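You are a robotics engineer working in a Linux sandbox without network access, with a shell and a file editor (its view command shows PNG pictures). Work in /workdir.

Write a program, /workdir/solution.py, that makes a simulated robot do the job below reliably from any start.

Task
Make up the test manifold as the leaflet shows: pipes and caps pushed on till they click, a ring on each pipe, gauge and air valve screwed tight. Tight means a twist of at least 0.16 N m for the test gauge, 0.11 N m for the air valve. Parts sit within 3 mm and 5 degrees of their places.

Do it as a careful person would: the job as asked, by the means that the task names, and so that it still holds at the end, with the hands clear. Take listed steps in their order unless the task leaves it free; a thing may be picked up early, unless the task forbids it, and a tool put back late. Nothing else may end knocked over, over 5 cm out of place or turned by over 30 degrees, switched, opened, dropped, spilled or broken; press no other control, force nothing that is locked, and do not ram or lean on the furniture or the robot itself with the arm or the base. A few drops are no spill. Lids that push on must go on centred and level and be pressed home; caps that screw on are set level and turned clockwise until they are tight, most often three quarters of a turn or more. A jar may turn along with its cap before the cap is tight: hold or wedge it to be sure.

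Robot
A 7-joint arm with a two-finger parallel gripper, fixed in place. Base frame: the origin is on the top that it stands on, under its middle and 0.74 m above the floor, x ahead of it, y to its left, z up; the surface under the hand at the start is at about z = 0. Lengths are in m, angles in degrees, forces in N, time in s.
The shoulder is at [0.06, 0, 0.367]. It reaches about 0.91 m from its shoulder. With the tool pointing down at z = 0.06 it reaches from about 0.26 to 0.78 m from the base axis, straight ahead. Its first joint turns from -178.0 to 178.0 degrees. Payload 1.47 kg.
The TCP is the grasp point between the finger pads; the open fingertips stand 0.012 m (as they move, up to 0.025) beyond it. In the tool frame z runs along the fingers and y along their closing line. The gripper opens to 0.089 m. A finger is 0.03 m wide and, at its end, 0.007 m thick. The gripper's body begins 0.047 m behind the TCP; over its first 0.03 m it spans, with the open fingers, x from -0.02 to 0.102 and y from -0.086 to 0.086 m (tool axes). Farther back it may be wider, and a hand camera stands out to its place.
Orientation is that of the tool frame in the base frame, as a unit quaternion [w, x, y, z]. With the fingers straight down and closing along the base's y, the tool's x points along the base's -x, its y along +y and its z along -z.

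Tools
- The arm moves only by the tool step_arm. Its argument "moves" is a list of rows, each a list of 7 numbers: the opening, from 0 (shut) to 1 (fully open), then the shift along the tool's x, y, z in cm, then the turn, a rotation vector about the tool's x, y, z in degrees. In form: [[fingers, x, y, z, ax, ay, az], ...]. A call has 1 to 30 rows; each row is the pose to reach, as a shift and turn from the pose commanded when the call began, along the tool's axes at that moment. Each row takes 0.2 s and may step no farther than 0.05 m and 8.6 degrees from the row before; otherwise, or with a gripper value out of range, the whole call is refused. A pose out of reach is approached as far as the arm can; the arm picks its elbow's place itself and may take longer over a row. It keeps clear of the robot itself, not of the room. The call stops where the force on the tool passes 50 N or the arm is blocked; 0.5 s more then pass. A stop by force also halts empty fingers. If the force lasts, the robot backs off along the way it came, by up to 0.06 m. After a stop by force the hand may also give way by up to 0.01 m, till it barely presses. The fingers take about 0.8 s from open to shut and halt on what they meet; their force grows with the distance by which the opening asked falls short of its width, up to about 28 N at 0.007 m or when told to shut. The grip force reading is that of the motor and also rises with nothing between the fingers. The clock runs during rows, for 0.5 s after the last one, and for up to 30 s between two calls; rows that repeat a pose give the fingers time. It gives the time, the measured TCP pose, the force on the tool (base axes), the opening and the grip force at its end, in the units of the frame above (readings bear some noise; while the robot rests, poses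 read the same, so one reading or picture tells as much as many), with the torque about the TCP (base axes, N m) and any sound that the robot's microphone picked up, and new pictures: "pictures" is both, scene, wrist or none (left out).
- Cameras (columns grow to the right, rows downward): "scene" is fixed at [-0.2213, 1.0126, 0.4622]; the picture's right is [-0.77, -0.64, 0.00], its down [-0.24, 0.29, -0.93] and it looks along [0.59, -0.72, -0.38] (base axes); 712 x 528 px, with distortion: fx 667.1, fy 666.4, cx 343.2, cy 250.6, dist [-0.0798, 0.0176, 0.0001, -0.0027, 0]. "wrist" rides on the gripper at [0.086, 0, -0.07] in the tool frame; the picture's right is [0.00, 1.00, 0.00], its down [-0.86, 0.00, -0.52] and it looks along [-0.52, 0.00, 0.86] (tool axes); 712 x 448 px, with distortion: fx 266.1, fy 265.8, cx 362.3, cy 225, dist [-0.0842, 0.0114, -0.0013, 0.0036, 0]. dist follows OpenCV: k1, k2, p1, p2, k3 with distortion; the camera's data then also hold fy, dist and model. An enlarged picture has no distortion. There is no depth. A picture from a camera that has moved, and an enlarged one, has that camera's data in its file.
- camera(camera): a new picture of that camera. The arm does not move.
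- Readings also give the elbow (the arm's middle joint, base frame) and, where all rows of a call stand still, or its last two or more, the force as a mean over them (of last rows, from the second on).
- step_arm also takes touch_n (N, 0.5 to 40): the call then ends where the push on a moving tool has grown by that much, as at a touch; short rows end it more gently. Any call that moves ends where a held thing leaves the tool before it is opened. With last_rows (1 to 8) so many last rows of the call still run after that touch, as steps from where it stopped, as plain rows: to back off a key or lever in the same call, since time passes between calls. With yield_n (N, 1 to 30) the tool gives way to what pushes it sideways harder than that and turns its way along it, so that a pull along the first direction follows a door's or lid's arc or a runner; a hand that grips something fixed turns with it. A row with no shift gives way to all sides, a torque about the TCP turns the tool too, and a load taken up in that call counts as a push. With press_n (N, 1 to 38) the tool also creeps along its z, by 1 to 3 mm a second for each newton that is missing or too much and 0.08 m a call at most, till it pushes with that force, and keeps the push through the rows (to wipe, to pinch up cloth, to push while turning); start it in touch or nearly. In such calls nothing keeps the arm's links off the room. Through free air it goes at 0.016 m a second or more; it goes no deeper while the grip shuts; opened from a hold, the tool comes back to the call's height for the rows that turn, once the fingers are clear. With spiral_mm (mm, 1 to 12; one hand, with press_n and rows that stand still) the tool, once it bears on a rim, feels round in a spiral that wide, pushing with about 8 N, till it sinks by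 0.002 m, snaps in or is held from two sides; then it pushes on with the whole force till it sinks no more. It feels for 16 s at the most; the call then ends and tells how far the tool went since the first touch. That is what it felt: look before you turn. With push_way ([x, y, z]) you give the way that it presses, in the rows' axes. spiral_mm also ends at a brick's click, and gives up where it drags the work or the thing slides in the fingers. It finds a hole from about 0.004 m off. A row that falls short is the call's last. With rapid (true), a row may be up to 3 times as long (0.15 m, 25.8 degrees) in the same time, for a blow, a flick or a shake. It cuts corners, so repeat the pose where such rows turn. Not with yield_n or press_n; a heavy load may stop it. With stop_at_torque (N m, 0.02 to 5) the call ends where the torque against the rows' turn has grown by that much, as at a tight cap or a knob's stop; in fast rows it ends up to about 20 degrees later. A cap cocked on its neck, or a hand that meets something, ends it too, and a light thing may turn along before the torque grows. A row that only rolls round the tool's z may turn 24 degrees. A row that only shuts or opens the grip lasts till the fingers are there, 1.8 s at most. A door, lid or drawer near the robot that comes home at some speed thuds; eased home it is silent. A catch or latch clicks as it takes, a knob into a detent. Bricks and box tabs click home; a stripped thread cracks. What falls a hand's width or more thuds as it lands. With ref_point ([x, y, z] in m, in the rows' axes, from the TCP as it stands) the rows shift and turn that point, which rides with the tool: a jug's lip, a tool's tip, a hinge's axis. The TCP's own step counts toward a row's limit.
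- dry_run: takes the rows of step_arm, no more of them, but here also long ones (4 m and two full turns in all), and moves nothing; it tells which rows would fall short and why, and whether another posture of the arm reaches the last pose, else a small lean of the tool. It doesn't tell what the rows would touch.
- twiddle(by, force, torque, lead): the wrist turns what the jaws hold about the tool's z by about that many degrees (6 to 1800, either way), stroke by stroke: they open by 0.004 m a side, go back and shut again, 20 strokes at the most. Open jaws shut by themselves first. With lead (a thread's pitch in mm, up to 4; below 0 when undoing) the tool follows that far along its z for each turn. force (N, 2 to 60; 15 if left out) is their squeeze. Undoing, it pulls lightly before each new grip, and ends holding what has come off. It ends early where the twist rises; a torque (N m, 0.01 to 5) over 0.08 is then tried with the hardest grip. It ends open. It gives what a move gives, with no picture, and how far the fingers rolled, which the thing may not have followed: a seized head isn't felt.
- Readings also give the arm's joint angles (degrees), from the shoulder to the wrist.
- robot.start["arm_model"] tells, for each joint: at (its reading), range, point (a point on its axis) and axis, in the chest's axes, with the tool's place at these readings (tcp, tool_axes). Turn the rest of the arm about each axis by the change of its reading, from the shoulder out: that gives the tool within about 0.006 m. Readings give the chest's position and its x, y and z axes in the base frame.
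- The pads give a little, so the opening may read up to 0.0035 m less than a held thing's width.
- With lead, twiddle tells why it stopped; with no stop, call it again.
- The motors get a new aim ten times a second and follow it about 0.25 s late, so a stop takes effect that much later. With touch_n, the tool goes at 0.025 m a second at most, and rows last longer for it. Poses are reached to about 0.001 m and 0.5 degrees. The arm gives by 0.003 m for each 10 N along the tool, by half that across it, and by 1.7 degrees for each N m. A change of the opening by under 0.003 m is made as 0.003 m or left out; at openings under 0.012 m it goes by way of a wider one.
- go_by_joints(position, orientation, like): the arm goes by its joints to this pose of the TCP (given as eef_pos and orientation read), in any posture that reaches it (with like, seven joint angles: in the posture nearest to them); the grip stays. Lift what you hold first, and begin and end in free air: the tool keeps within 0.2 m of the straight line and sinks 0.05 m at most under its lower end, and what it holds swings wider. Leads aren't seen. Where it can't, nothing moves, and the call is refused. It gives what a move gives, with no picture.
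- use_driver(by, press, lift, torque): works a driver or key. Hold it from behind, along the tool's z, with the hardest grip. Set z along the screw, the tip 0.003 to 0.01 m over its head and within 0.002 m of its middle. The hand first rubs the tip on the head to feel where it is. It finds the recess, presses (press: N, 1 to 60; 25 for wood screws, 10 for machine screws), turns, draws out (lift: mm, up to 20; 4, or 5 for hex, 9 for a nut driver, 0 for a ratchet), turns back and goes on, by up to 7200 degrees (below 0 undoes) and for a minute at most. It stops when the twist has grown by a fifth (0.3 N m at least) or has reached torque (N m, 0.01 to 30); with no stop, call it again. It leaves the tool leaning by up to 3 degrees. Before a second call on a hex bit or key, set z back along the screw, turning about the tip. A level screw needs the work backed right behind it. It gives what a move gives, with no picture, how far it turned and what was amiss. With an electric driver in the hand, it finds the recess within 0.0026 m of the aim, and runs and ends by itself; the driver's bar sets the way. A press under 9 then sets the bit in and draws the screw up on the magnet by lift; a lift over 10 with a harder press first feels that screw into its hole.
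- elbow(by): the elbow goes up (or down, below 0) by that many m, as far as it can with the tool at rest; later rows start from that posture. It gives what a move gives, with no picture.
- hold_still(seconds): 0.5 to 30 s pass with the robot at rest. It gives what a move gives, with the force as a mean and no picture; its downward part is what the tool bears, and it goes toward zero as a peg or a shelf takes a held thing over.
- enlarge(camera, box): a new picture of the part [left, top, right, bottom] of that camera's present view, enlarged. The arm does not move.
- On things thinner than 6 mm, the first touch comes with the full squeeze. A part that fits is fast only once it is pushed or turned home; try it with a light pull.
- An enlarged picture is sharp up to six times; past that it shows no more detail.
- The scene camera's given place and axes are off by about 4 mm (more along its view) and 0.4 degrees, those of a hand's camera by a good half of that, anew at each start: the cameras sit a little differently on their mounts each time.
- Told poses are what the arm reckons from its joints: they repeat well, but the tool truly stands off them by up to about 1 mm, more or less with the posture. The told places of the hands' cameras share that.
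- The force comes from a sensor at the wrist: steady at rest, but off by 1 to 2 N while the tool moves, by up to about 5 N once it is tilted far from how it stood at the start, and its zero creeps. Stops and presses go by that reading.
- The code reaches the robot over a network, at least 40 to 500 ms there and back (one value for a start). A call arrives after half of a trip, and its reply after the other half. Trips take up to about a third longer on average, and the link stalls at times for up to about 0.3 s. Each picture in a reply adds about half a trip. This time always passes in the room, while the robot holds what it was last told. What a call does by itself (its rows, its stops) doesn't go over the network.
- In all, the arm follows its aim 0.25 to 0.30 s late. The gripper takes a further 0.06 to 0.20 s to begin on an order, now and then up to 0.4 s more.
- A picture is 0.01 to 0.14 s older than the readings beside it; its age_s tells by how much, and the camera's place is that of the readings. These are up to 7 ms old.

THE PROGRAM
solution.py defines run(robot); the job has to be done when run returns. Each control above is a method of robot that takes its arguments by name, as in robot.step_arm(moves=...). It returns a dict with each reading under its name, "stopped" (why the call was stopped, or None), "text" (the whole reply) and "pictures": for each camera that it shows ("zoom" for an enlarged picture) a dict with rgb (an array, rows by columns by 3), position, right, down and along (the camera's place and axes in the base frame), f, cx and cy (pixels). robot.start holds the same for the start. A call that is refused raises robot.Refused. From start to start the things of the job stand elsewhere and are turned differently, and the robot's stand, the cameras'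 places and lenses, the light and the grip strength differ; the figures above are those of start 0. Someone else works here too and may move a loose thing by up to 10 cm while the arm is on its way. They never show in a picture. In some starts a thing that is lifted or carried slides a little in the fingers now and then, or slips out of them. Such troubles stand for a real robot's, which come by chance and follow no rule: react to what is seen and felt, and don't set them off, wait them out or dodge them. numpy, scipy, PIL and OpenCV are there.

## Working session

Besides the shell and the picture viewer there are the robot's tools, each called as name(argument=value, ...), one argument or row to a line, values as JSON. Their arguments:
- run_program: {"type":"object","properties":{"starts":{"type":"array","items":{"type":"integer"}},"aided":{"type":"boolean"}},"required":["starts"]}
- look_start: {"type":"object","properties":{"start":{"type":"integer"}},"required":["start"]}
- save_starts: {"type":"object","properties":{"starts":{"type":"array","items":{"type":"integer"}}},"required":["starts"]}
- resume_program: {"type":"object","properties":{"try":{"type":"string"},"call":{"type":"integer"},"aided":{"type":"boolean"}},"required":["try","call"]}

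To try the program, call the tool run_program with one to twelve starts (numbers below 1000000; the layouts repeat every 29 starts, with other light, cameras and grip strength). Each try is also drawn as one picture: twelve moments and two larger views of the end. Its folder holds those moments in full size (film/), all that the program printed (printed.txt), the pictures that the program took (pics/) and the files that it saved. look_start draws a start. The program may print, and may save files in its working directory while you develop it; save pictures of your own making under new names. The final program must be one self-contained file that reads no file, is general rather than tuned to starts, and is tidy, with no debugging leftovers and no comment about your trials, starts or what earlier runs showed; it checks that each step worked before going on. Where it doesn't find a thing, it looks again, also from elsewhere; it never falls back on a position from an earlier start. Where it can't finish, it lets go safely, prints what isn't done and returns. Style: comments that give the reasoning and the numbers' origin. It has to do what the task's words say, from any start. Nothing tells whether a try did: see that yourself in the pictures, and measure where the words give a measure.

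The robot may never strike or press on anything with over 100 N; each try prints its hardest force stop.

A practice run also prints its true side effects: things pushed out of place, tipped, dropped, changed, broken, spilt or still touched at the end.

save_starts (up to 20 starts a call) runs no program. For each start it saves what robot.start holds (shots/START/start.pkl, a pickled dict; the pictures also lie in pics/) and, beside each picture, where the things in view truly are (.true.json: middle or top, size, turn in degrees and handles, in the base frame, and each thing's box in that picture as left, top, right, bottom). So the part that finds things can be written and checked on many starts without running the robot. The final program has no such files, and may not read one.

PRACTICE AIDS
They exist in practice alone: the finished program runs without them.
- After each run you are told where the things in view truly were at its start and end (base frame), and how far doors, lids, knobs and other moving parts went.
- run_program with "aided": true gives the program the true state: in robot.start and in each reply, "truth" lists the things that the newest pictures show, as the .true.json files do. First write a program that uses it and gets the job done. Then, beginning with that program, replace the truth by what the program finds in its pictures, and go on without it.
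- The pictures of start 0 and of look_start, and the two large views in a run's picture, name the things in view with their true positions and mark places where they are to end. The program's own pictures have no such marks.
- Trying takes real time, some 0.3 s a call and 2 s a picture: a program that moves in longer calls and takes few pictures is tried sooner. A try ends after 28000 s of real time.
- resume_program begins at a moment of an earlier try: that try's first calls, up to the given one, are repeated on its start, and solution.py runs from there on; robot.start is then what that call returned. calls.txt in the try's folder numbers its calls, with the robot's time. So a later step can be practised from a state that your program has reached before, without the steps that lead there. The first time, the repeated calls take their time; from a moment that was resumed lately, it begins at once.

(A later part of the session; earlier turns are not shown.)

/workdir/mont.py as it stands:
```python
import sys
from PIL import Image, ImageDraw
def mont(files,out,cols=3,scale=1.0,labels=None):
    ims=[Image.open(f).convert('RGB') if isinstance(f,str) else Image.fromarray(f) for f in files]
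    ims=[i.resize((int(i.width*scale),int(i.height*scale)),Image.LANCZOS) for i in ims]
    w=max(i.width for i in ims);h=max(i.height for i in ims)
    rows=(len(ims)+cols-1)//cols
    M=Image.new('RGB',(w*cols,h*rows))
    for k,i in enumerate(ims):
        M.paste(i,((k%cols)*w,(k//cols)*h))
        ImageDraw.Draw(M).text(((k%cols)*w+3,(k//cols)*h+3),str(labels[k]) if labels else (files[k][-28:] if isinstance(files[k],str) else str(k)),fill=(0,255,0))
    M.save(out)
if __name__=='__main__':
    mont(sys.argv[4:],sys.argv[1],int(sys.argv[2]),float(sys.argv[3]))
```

View /workdir/tmp/a.png

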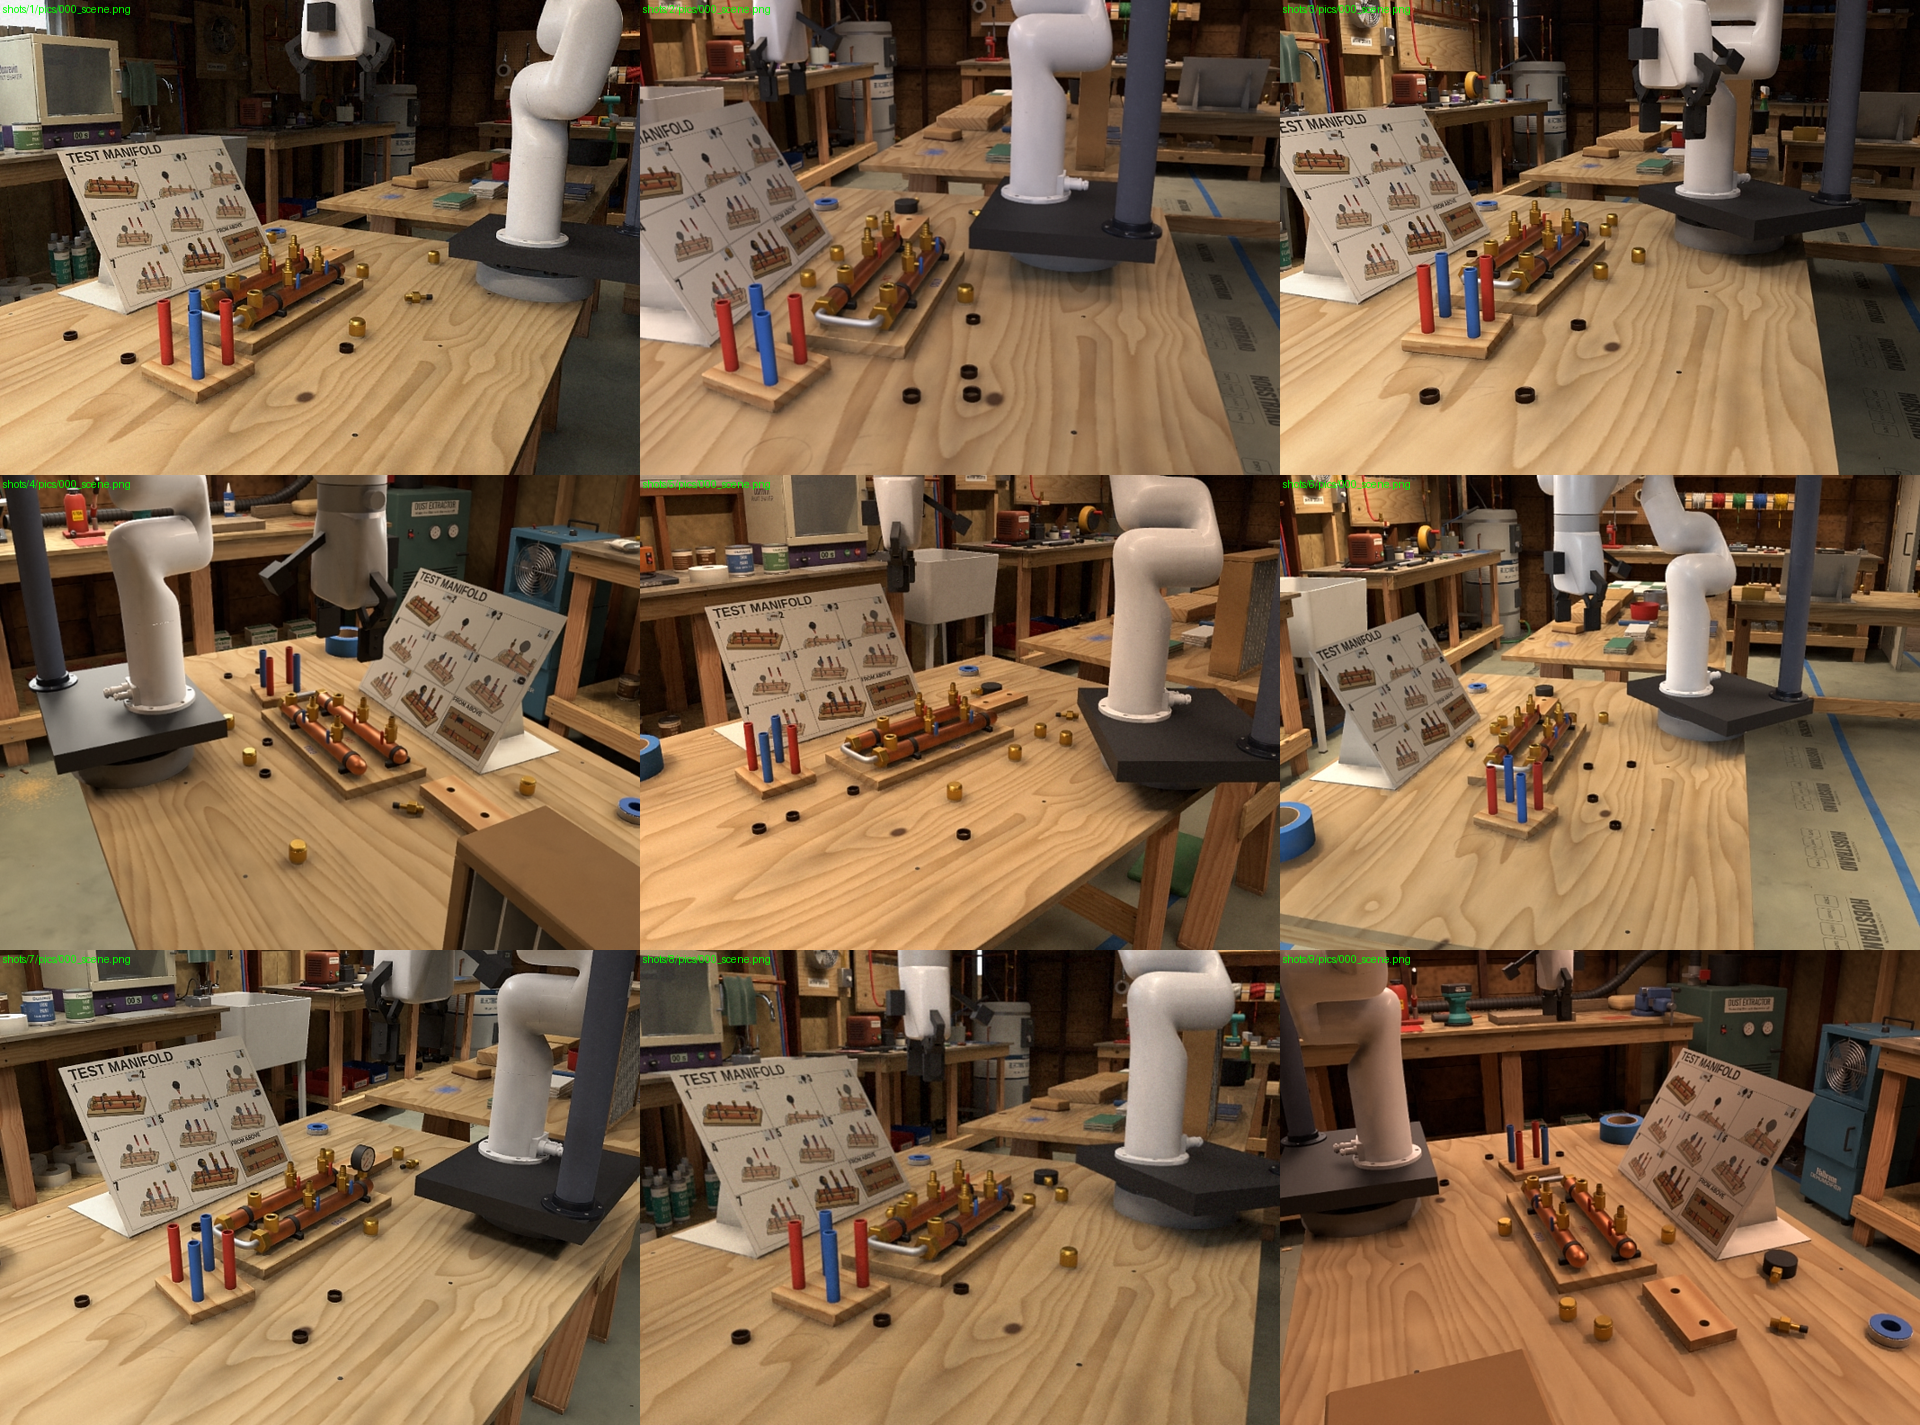

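View /workdir/tmp/b.png

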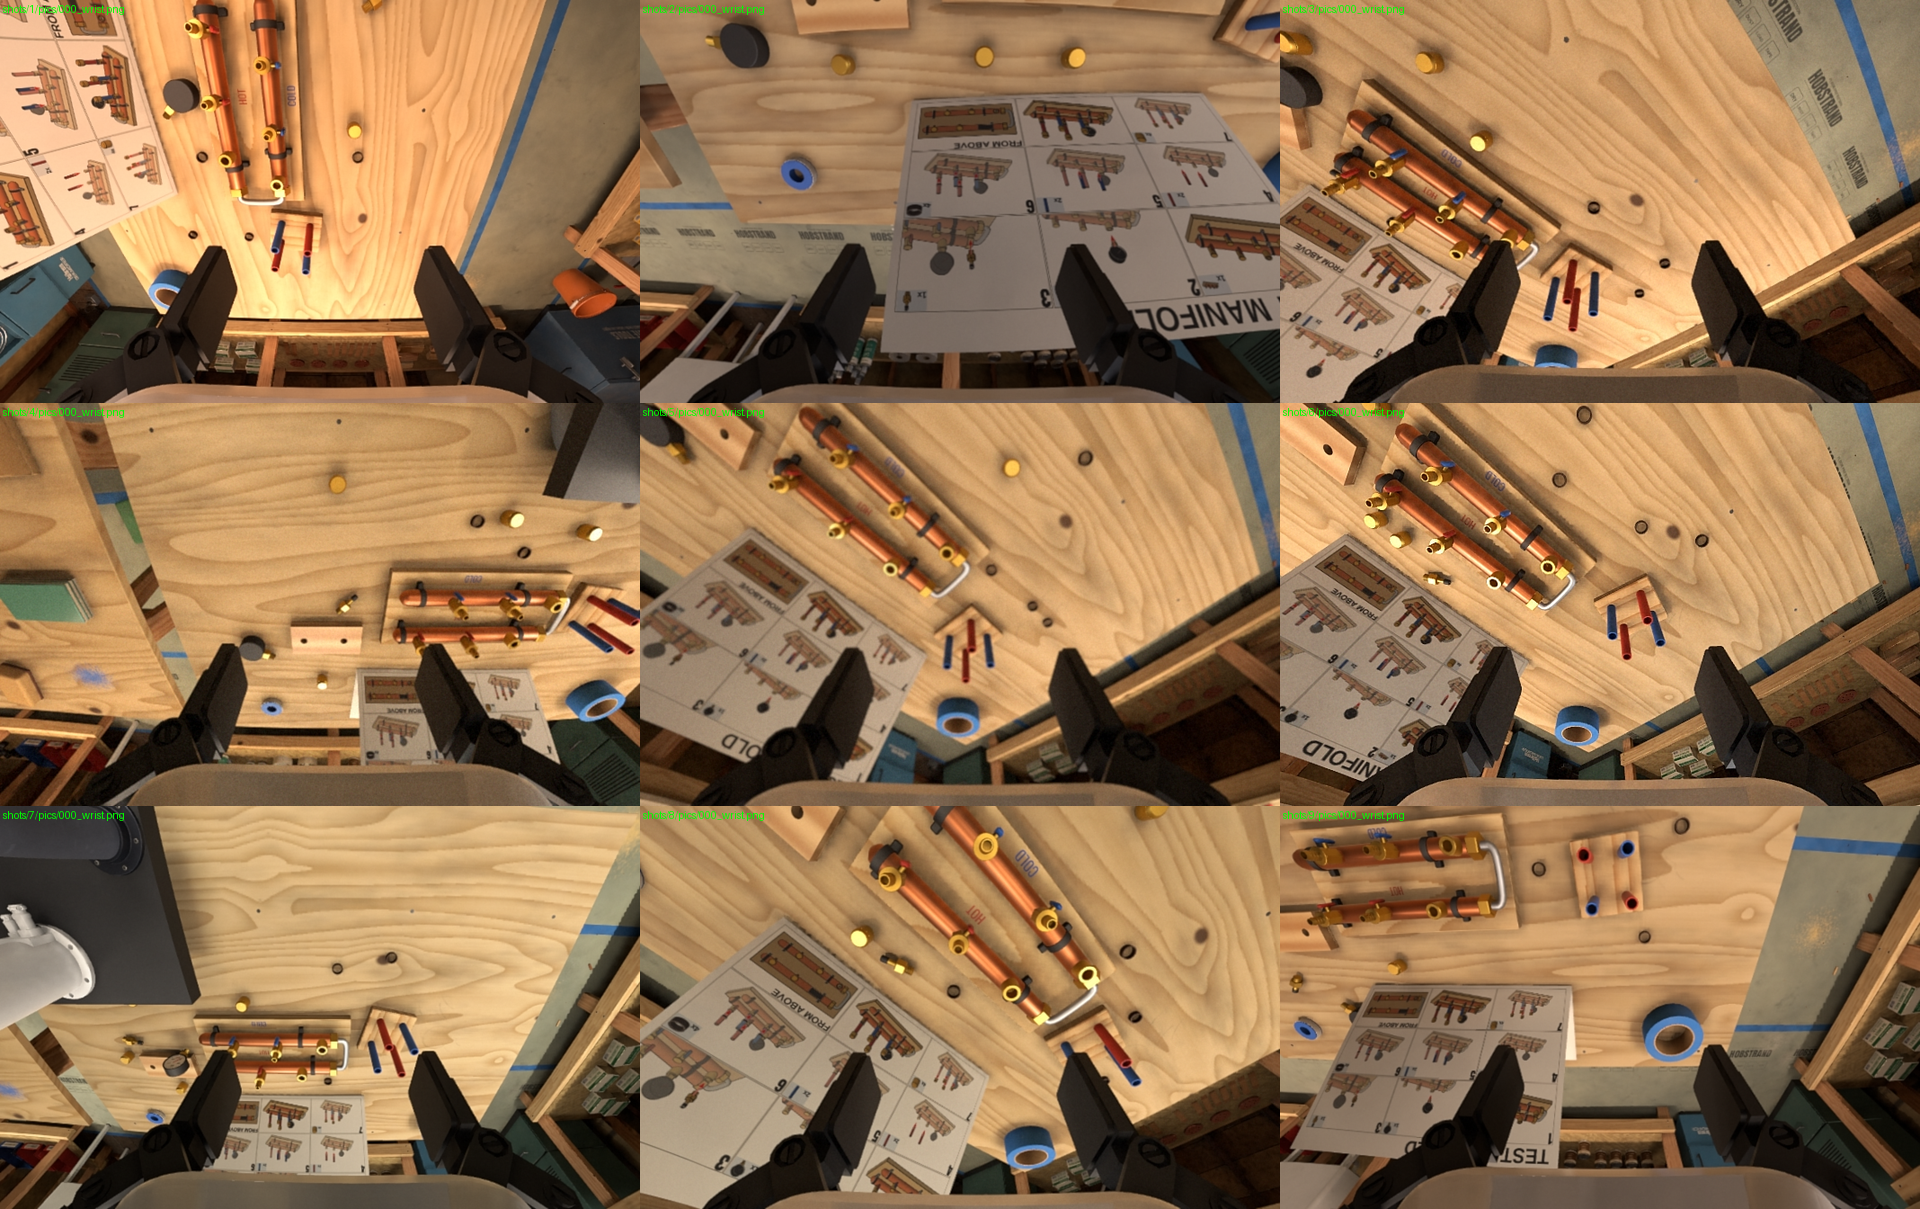

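```bash
cd /workdir; python3 mont.py tmp/a.png 4 0.68 shots/{10..28}/pics/000_scene.png
python3 - <<'E'
import json,pickle,numpy as np
for s in range(29):
    T={}
    for c in('scene','wrist'):
        for t in json.load(open(f'shots/{s}/pics/000_{c}.true.json'))['things']:
            T[(t['name'],tuple(t['centre']))]=t
    print('==',s,end=' ')
    for k,t in sorted(T.items()):
        if 'pipe' in k[0] and t['tilt']==0: continue
        if k[0] in('black crimp ring','push-fit cap') and t['tilt']==0 and t['foot_top_z'][0]<0.002: continue
        print(k[0].replace('manifold ','').replace('thread tape ','').replace('test ',''),k[1],int(t['yaw']),t['tilt'],end='; ')
    print()
E
```

```text
== 0 gauge block (0.42, 0.04, 0.01) -90 0; leaflet (0.621, 0.315, 0.133) -92 0; gauge (0.328, 0.011, 0.012) -50 90; spool (0.65, -0.1, 0.008) -90 0; 
== 1 air valve (0.215, -0.155, 0.009) -144 90; board (0.37, -0.35, 0.041) 180 0; peg block (0.623, -0.294, 0.017) 173 0; gauge (0.348, -0.478, 0.012) -140 90; 
== 2 air valve (0.197, -0.152, 0.009) 61 90; gauge block (0.32, -0.01, 0.01) -90 0; leaflet (0.527, 0.268, 0.133) -87 0; gauge (0.361, -0.178, 0.012) 168 90; 
== 3 air valve (0.408, -0.172, 0.009) -39 90; board (0.438, 0.014, 0.041) -135 0; peg block (0.614, 0.208, 0.017) -129 0; gauge (0.256, -0.176, 0.012) 134 90; 
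== 4 air valve (0.34, -0.372, 0.009) -133 90; gauge block (0.42, -0.41, 0.01) -90 0; board (0.35, -0.13, 0.041) -90 0; gauge (0.453, -0.555, 0.012) -28 90; 
== 5 air valve (0.14, -0.223, 0.009) 80 90; board (0.438, -0.057, 0.041) -135 0; peg block (0.685, 0.083, 0.017) -137 0; gauge (0.311, -0.385, 0.012) -70 90; 
== 6 air valve (0.533, -0.18, 0.009) 165 90; board (0.438, -0.057, 0.041) -135 0; peg block (0.597, 0.183, 0.017) -151 0; gauge (0.208, -0.439, 0.012) 179 90; 
== 7 air valve (0.295, -0.034, 0.009) 167 90; board (0.3, 0.32, 0.041) -90 0; peg block (0.259, 0.569, 0.017) -103 0; gauge (0.327, 0.094, 0.039) -89 0; 
== 8 air valve (0.498, -0.122, 0.009) -27 90; leaflet (0.645, -0.195, 0.133) -136 0; board (0.438, 0.014, 0.041) -135 0; gauge (0.147, -0.232, 0.012) -17 90; 
== 9 air valve (0.53, -0.591, 0.009) 47 90; blue tape roll (0.64, 0.22, 0.024) -90 0; peg block (0.355, 0.087, 0.017) -82 0; gauge (0.606, -0.47, 0.012) 132 90; 
== 10 air valve (0.479, 0.299, 0.009) -170 90; leaflet (0.639, 0.325, 0.133) -88 0; board (0.35, 0.32, 0.041) -90 0; gauge (0.304, 0.061, 0.012) -52 90; 
== 11 air valve (0.423, -0.246, 0.009) 104 90; board (0.438, -0.057, 0.041) -135 0; peg block (0.668, 0.142, 0.017) -104 0; gauge (0.175, -0.352, 0.012) -48 90; 
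== 12 air valve (0.833, 0.226, 0.009) -111 90; board (0.43, 0.35, 0.041) 0 0; gauge (0.682, 0.225, 0.012) -174 90; 
== 13 air valve (0.473, 0.184, 0.009) 42 90; gauge block (0.42, -0.01, 0.01) -90 0; board (0.35, 0.27, 0.041) -90 0; gauge (0.32, -0.194, 0.012) -175 90; 
== 14 air valve (0.364, -0.339, 0.009) -109 90; leaflet (0.588, -0.313, 0.133) -134 0; board (0.368, -0.127, 0.041) -135 0; gauge (0.275, 0.006, 0.012) -68 90; 
== 15 air valve (0.524, -0.172, 0.009) -8 90; board (0.35, 0.07, 0.041) -90 0; peg block (0.343, 0.343, 0.017) -120 0; gauge (0.404, -0.351, 0.012) 92 90; 
== 16 air valve (0.259, -0.06, 0.009) 19 90; board (0.35, 0.17, 0.041) -90 0; peg block (0.413, 0.48, 0.017) -111 0; gauge (0.296, -0.154, 0.039) 152 0; 
== 17 air valve (0.738, -0.093, 0.009) 26 90; board (0.552, -0.057, 0.041) -45 0; peg block (0.366, 0.133, 0.017) -42 0; gauge (0.553, -0.325, 0.012) 142 90; 
== 18 air valve (0.392, -0.12, 0.009) 85 90; gauge block (0.36, -0.037, 0.01) -91 0; leaflet (0.579, 0.233, 0.133) -91 0; board (0.3, 0.22, 0.041) -90 0; gauge (0.467, -0.037, 0.012) -32 90; 
== 19 air valve (0.727, -0.347, 0.009) -8 90; board (0.552, -0.057, 0.041) -45 0; peg block (0.431, 0.172, 0.017) -57 0; gauge (0.685, -0.009, 0.012) 51 90; 
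== 20 air valve (0.199, 0.108, 0.009) 82 90; gauge block (0.37, 0.04, 0.01) -90 0; board (0.3, 0.32, 0.041) -90 0; gauge (0.277, -0.082, 0.012) 6 90; 
== 21 air valve (0.236, 0.096, 0.009) 91 90; board (0.35, 0.37, 0.041) -90 0; gauge (0.358, 0.059, 0.012) -147 90; 
== 22 air valve (0.216, 0.147, 0.009) 146 90; board (0.35, 0.32, 0.041) -90 0; peg block (0.322, 0.615, 0.017) -66 0; gauge (0.458, -0.084, 0.012) -141 90; 
== 23 air valve (0.368, -0.213, 0.009) -57 90; gauge block (0.42, -0.11, 0.01) -90 0; leaflet (0.644, 0.216, 0.133) -89 0; board (0.35, 0.17, 0.041) -90 0; gauge (0.472, 0.273, 0.012) -37 90; 
== 24 air valve (0.63, -0.104, 0.009) -79 90; board (0.481, -0.127, 0.041) -45 0; gauge (0.441, -0.359, 0.012) 75 90; 
== 25 air valve (0.34, -0.022, 0.009) 119 90; board (0.3, 0.27, 0.041) -90 0; peg block (0.379, 0.532, 0.017) -94 0; gauge (0.445, 0.096, 0.012) -55 90; 
== 26 air valve (0.755, -0.046, 0.009) 38 90; board (0.481, 0.014, 0.041) -45 0; gauge (0.656, -0.334, 0.012) 146 90; 
== 27 air valve (0.288, 0.029, 0.009) 144 90; board (0.3, 0.32, 0.041) -90 0; gauge (0.516, 0.016, 0.012) 99 90; 
== 28 air valve (0.327, -0.052, 0.009) 23 90; gauge block (0.42, -0.06, 0.01) -90 0; leaflet (0.643, 0.209, 0.133) -91 0; board (0.35, 0.22, 0.041) -90 0; gauge (0.201, 0.022, 0.012) 79 90; 
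```

View /workdir/tmp/a.png

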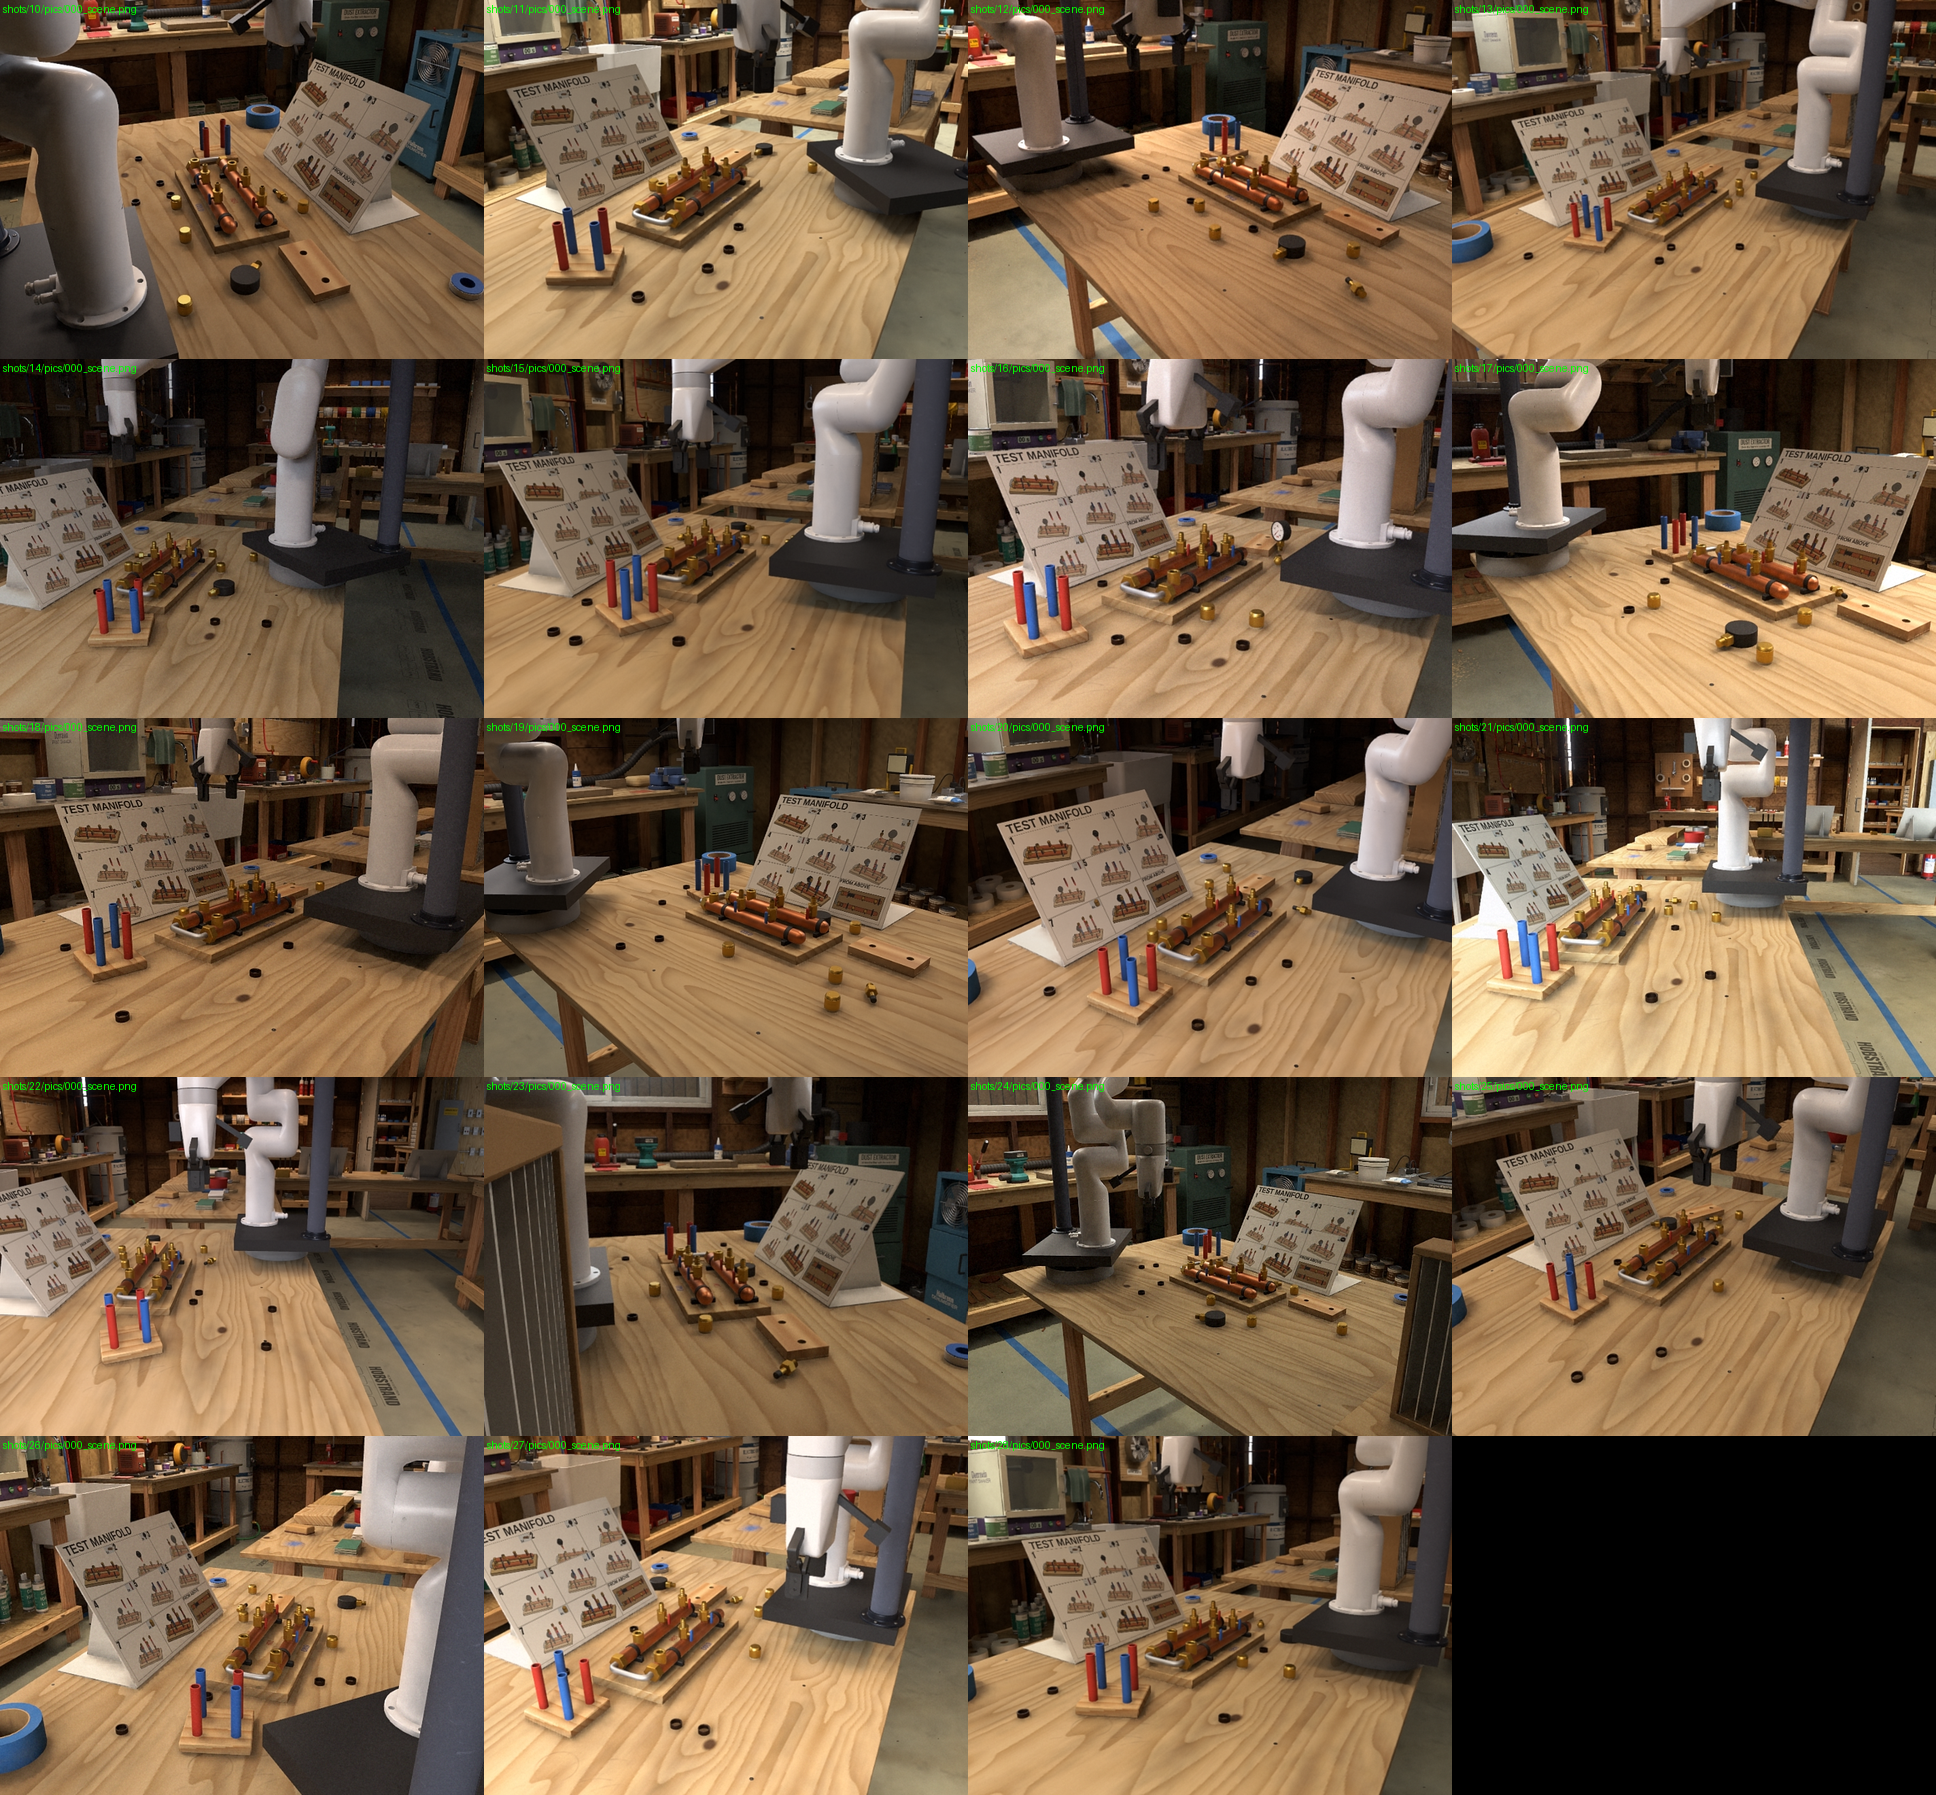

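```bash
cd /workdir; cat > solution.py <<'E'
import numpy as np, json
def run(robot):
    print(json.dumps(robot.start.get('truth'))[:6000])
    print([m for m in dir(robot) if not m.startswith('_')])
    for box in ([76,90,200,190],[160,90,300,190],[100,160,230,260],[200,150,330,250],[120,220,260,320],[230,190,350,280],[230,210,400,370],[420,200,500,280]):
        r=robot.enlarge(camera='scene',box=box)
        print(r['text'][:600]); print({k:(v if k!='rgb' else v.shape) for k,v in r['pictures']['zoom'].items()})
    for box in ([380,140,560,260],[520,140,700,260],[380,200,560,320],[520,200,700,320],[380,260,560,380],[520,260,712,380],[420,0,570,100],[560,0,712,100]):
        r=robot.enlarge(camera='wrist',box=box)
E
```

```text
(no output)
```

run_program(
  starts=[0],
  aided=true,
)

```text
start 0: the program ran to its end; ended at 2 s after 16 calls; force stops 0; side effects: none; picture: runs/003_start0/film.png
truly, at the start (base frame, m): black crimp ring middle [0.517, 0.611, 0.004], turned -76.0 degrees; black crimp ring middle [0.191, 0.346, 0.004], turned -85.0 degrees; black crimp ring middle [0.36, 0.723, 0.004], turned 36.0 degrees; black crimp ring middle [0.307, 0.584, 0.004], turned -130.0 degrees; blue pipe stub middle [0.367, 0.621, 0.061], turned -89.0 degrees; blue pipe stub middle [0.427, 0.571, 0.061], turned -89.0 degrees; red pipe stub middle [0.367, 0.571, 0.061], turned -89.0 degrees; red pipe stub middle [0.427, 0.621, 0.061], turned -89.0 degrees; push-fit cap middle [0.476, 0.227, 0.014], turned -172.0 degrees; push-fit cap middle [0.308, 0.094, 0.014], turned 158.0 degrees; push-fit cap middle [0.361, -0.076, 0.014], turned 72.0 degrees; push-fit cap middle [0.221, -0.084, 0.014], turned -161.0 degrees; test gauge middle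 [0.328, 0.011, 0.012], turned -50.0 degrees; gauge block middle [0.42, 0.04, 0.01], turned -90.0 degrees; leaflet middle [0.621, 0.315, 0.133], turned -92.0 degrees; thread tape spool middle [0.65, -0.1, 0.008], turned -90.0 degrees
truly, at the end (base frame, m): black crimp ring middle [0.517, 0.611, 0.004], turned -76.0 degrees; black crimp ring middle [0.191, 0.346, 0.004], turned -85.0 degrees; black crimp ring middle [0.36, 0.723, 0.004], turned 36.0 degrees; black crimp ring middle [0.307, 0.584, 0.004], turned -130.0 degrees; blue pipe stub middle [0.367, 0.621, 0.061], turned -89.0 degrees; blue pipe stub middle [0.427, 0.571, 0.061], turned -89.0 degrees; red pipe stub middle [0.367, 0.571, 0.061], turned -89.0 degrees; red pipe stub middle [0.427, 0.621, 0.061], turned -89.0 degrees; push-fit cap middle [0.476, 0.227, 0.014], turned -172.0 degrees; push-fit cap middle [0.308, 0.094, 0.014], turned 158.0 degrees; push-fit cap middle [0.361, -0.076, 0.014], turned 72.0 degrees; push-fit cap middle [0.221, -0.084, 0.014], turned -161.0 degrees; test gauge middle [0.328, 0.011, 0.012], turned -50.0 degrees; gauge block middle [0.42, 0.04, 0.01], turned -90.0 degrees; leaflet middle [0.621, 0.315, 0.133], turned -92.0 degrees; thread tape spool middle [0.65, -0.1, 0.008], turned -90.0 degrees
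oot_top_z": [0.0, 0.016]}]
['Refused', 'start']
5.14 times; it has an f, cx and cy of its own
{'position': array([-0.2213,  1.0126,  0.4622]), 'right': array([-0.7723, -0.6353,  0.    ]), 'down': array([-0.2399,  0.2917, -0.9259]), 'along': array([ 0.5883, -0.7151, -0.3777]), 'f': 3427.5, 'cx': 1420.4, 'cy': 838.6, 'age_s': 0.068, 'rgb': (526, 712, 3)}
5.04 times; it has an f, cx and cy of its own
{'position': array([-0.2213,  1.0126,  0.4622]), 'right': array([-0.7723, -0.6353,  0.    ]), 'down': array([-0.2399,  0.2917, -0.9259]), 'along': array([ 0.5883, -0.7151, -0.3777]), 'f': 3359.1, 'cx': 929.4, 'cy': 824.2, 'age_s': 0.102, 'rgb': (526, 712, 3)}
5.20 times; it has an f, cx and cy of its own
{'position': array([-0.2213,  1.0126,  0.4622]), 'right': array([-0.7723, -0.6353,  0.    ]), 'down': array([-0.2399,  0.2917, -0.9259]), 'along': array([ 0.5883, -0.7151, -0.3777]), 'f': 3469.6, 'cx': 1288.6, 'cy': 476.5, 'age_s': 0.068, 'rgb': (526, 712, 3)}
5.23 times; it has an f, cx and cy of its own
{'position': array([-0.2213,  1.0126,  0.4622]), 'right': array([-0.7723, -0.6353,  0.    ]), 'down': array([-0.2399,  0.2917, -0.9259]), 'along': array([ 0.5883, -0.7151, -0.3777]), 'f': 3491.1, 'cx': 766.5, 'cy': 529.2, 'age_s': 0.092, 'rgb': (526, 712, 3)}
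5.03 times; it has an f, cx and cy of its own
{'position': array([-0.2213,  1.0126,  0.4622]), 'right': array([-0.7723, -0.6353,  0.    ]), 'down': array([-0.2399,  0.2917, -0.9259]), 'along': array([ 0.5883, -0.7151, -0.3777]), 'f': 3356.9, 'cx': 1130.6, 'cy': 164.4, 'age_s': 0.078, 'rgb': (526, 712, 3)}
5.83 times; it has an f, cx and cy of its own
{'position': array([-0.2213,  1.0126,  0.4622]), 'right': array([-0.7723, -0.6353,  0.    ]), 'down': array([-0.2399,  0.2917, -0.9259]), 'along': array([ 0.5883, -0.7151, -0.3777]), 'f': 3889.3, 'cx': 666.4, 'cy': 354.1, 'age_s': 0.112, 'rgb': (526, 712, 3)}
3.27 times; it has an f, cx and cy of its own
{'position': array([-0.2213,  1.0126,  0.4622]), 'right': array([-0.7723, -0.6353,  0.    ]), 'down': array([-0.2399,  0.2917, -0.9259]), 'along': array([ 0.5883, -0.7151, -0.3777]), 'f': 2182.9, 'cx': 448.3, 'cy': 133.2, 'age_s': 0.078, 'rgb': (526, 712, 3)}
6.52 times; it has an f, cx and cy of its own
{'position': array([-0.2213,  1.0126,  0.4622]), 'right': array([-0.7723, -0.6353,  0.    ]), 'down': array([-0.2399,  0.2917, -0.9259]), 'along': array([ 0.5883, -0.7151, -0.3777]), 'f': 4351.4, 'cx': -409.9, 'cy': 332.6, 'age_s': 0.102, 'rgb': (526, 712, 3)}
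```

```bash
cd /workdir; ls runs/003_start0 runs/003_start0/pics; python3 mont.py tmp/a.png 3 0.9 runs/003_start0/pics/00[1-8]*.png;  python3 mont.py tmp/b.png 3 0.9 runs/003_start0/pics/009*.png runs/003_start0/pics/01*.png; cat runs/003_start0/calls.txt | head -3; cut -c1-300 runs/003_start0/printed.txt | head
```

```text
runs/003_start0:
calls.txt
film
film.png
pics
printed.txt
solution.py

runs/003_start0/pics:
000_scene.json
000_scene.png
000_wrist.json
000_wrist.png
001_zoom.json
001_zoom.png
002_zoom.json
002_zoom.png
003_zoom.json
003_zoom.png
004_zoom.json
004_zoom.png
005_zoom.json
005_zoom.png
006_zoom.json
006_zoom.png
007_zoom.json
007_zoom.png
008_zoom.json
008_zoom.png
009_zoom.json
009_zoom.png
010_zoom.json
010_zoom.png
011_zoom.json
011_zoom.png
012_zoom.json
012_zoom.png
013_zoom.json
013_zoom.png
014_zoom.json
014_zoom.png
015_zoom.json
015_zoom.png
016_zoom.json
016_zoom.png
1 0.1 s enlarge
2 0.1 s enlarge
3 0.2 s enlarge
[{"name": "black crimp ring", "centre": [0.517, 0.611, 0.004], "size": [0.021, 0.021, 0.008], "yaw": -76.0, "tilt": 0, "foot_top_z": [0.0, 0.009]}, {"name": "black crimp ring", "centre": [0.191, 0.346, 0.004], "size": [0.021, 0.021, 0.008], "yaw": -85.0, "tilt": 0, "foot_top_z": [0.0, 0.009]}, {"nam
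['Refused', 'start']
5.14 times; it has an f, cx and cy of its own
{'position': array([-0.2213,  1.0126,  0.4622]), 'right': array([-0.7723, -0.6353,  0.    ]), 'down': array([-0.2399,  0.2917, -0.9259]), 'along': array([ 0.5883, -0.7151, -0.3777]), 'f': 3427.5, 'cx': 1420.4, 'cy': 838.6, 'age_s': 0.068, 'rgb': (526, 712, 3)}
5.04 times; it has an f, cx and cy of its own
{'position': array([-0.2213,  1.0126,  0.4622]), 'right': array([-0.7723, -0.6353,  0.    ]), 'down': array([-0.2399,  0.2917, -0.9259]), 'along': array([ 0.5883, -0.7151, -0.3777]), 'f': 3359.1, 'cx': 929.4, 'cy': 824.2, 'age_s': 0.102, 'rgb': (526, 712, 3)}
5.20 times; it has an f, cx and cy of its own
{'position': array([-0.2213,  1.0126,  0.4622]), 'right': array([-0.7723, -0.6353,  0.    ]), 'down': array([-0.2399,  0.2917, -0.9259]), 'along': array([ 0.5883, -0.7151, -0.3777]), 'f': 3469.6, 'cx': 1288.6, 'cy': 476.5, 'age_s': 0.068, 'rgb': (526, 712, 3)}
5.23 times; it has an f, cx and cy of its own
{'position': array([-0.2213,  1.0126,  0.4622]), 'right': array([-0.7723, -0.6353,  0.    ]), 'down': array([-0.2399,  0.2917, -0.9259]), 'along': array([ 0.5883, -0.7151, -0.3777]), 'f': 3491.1, 'cx': 766.5, 'cy': 529.2, 'age_s': 0.092, 'rgb': (526, 712, 3)}
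```

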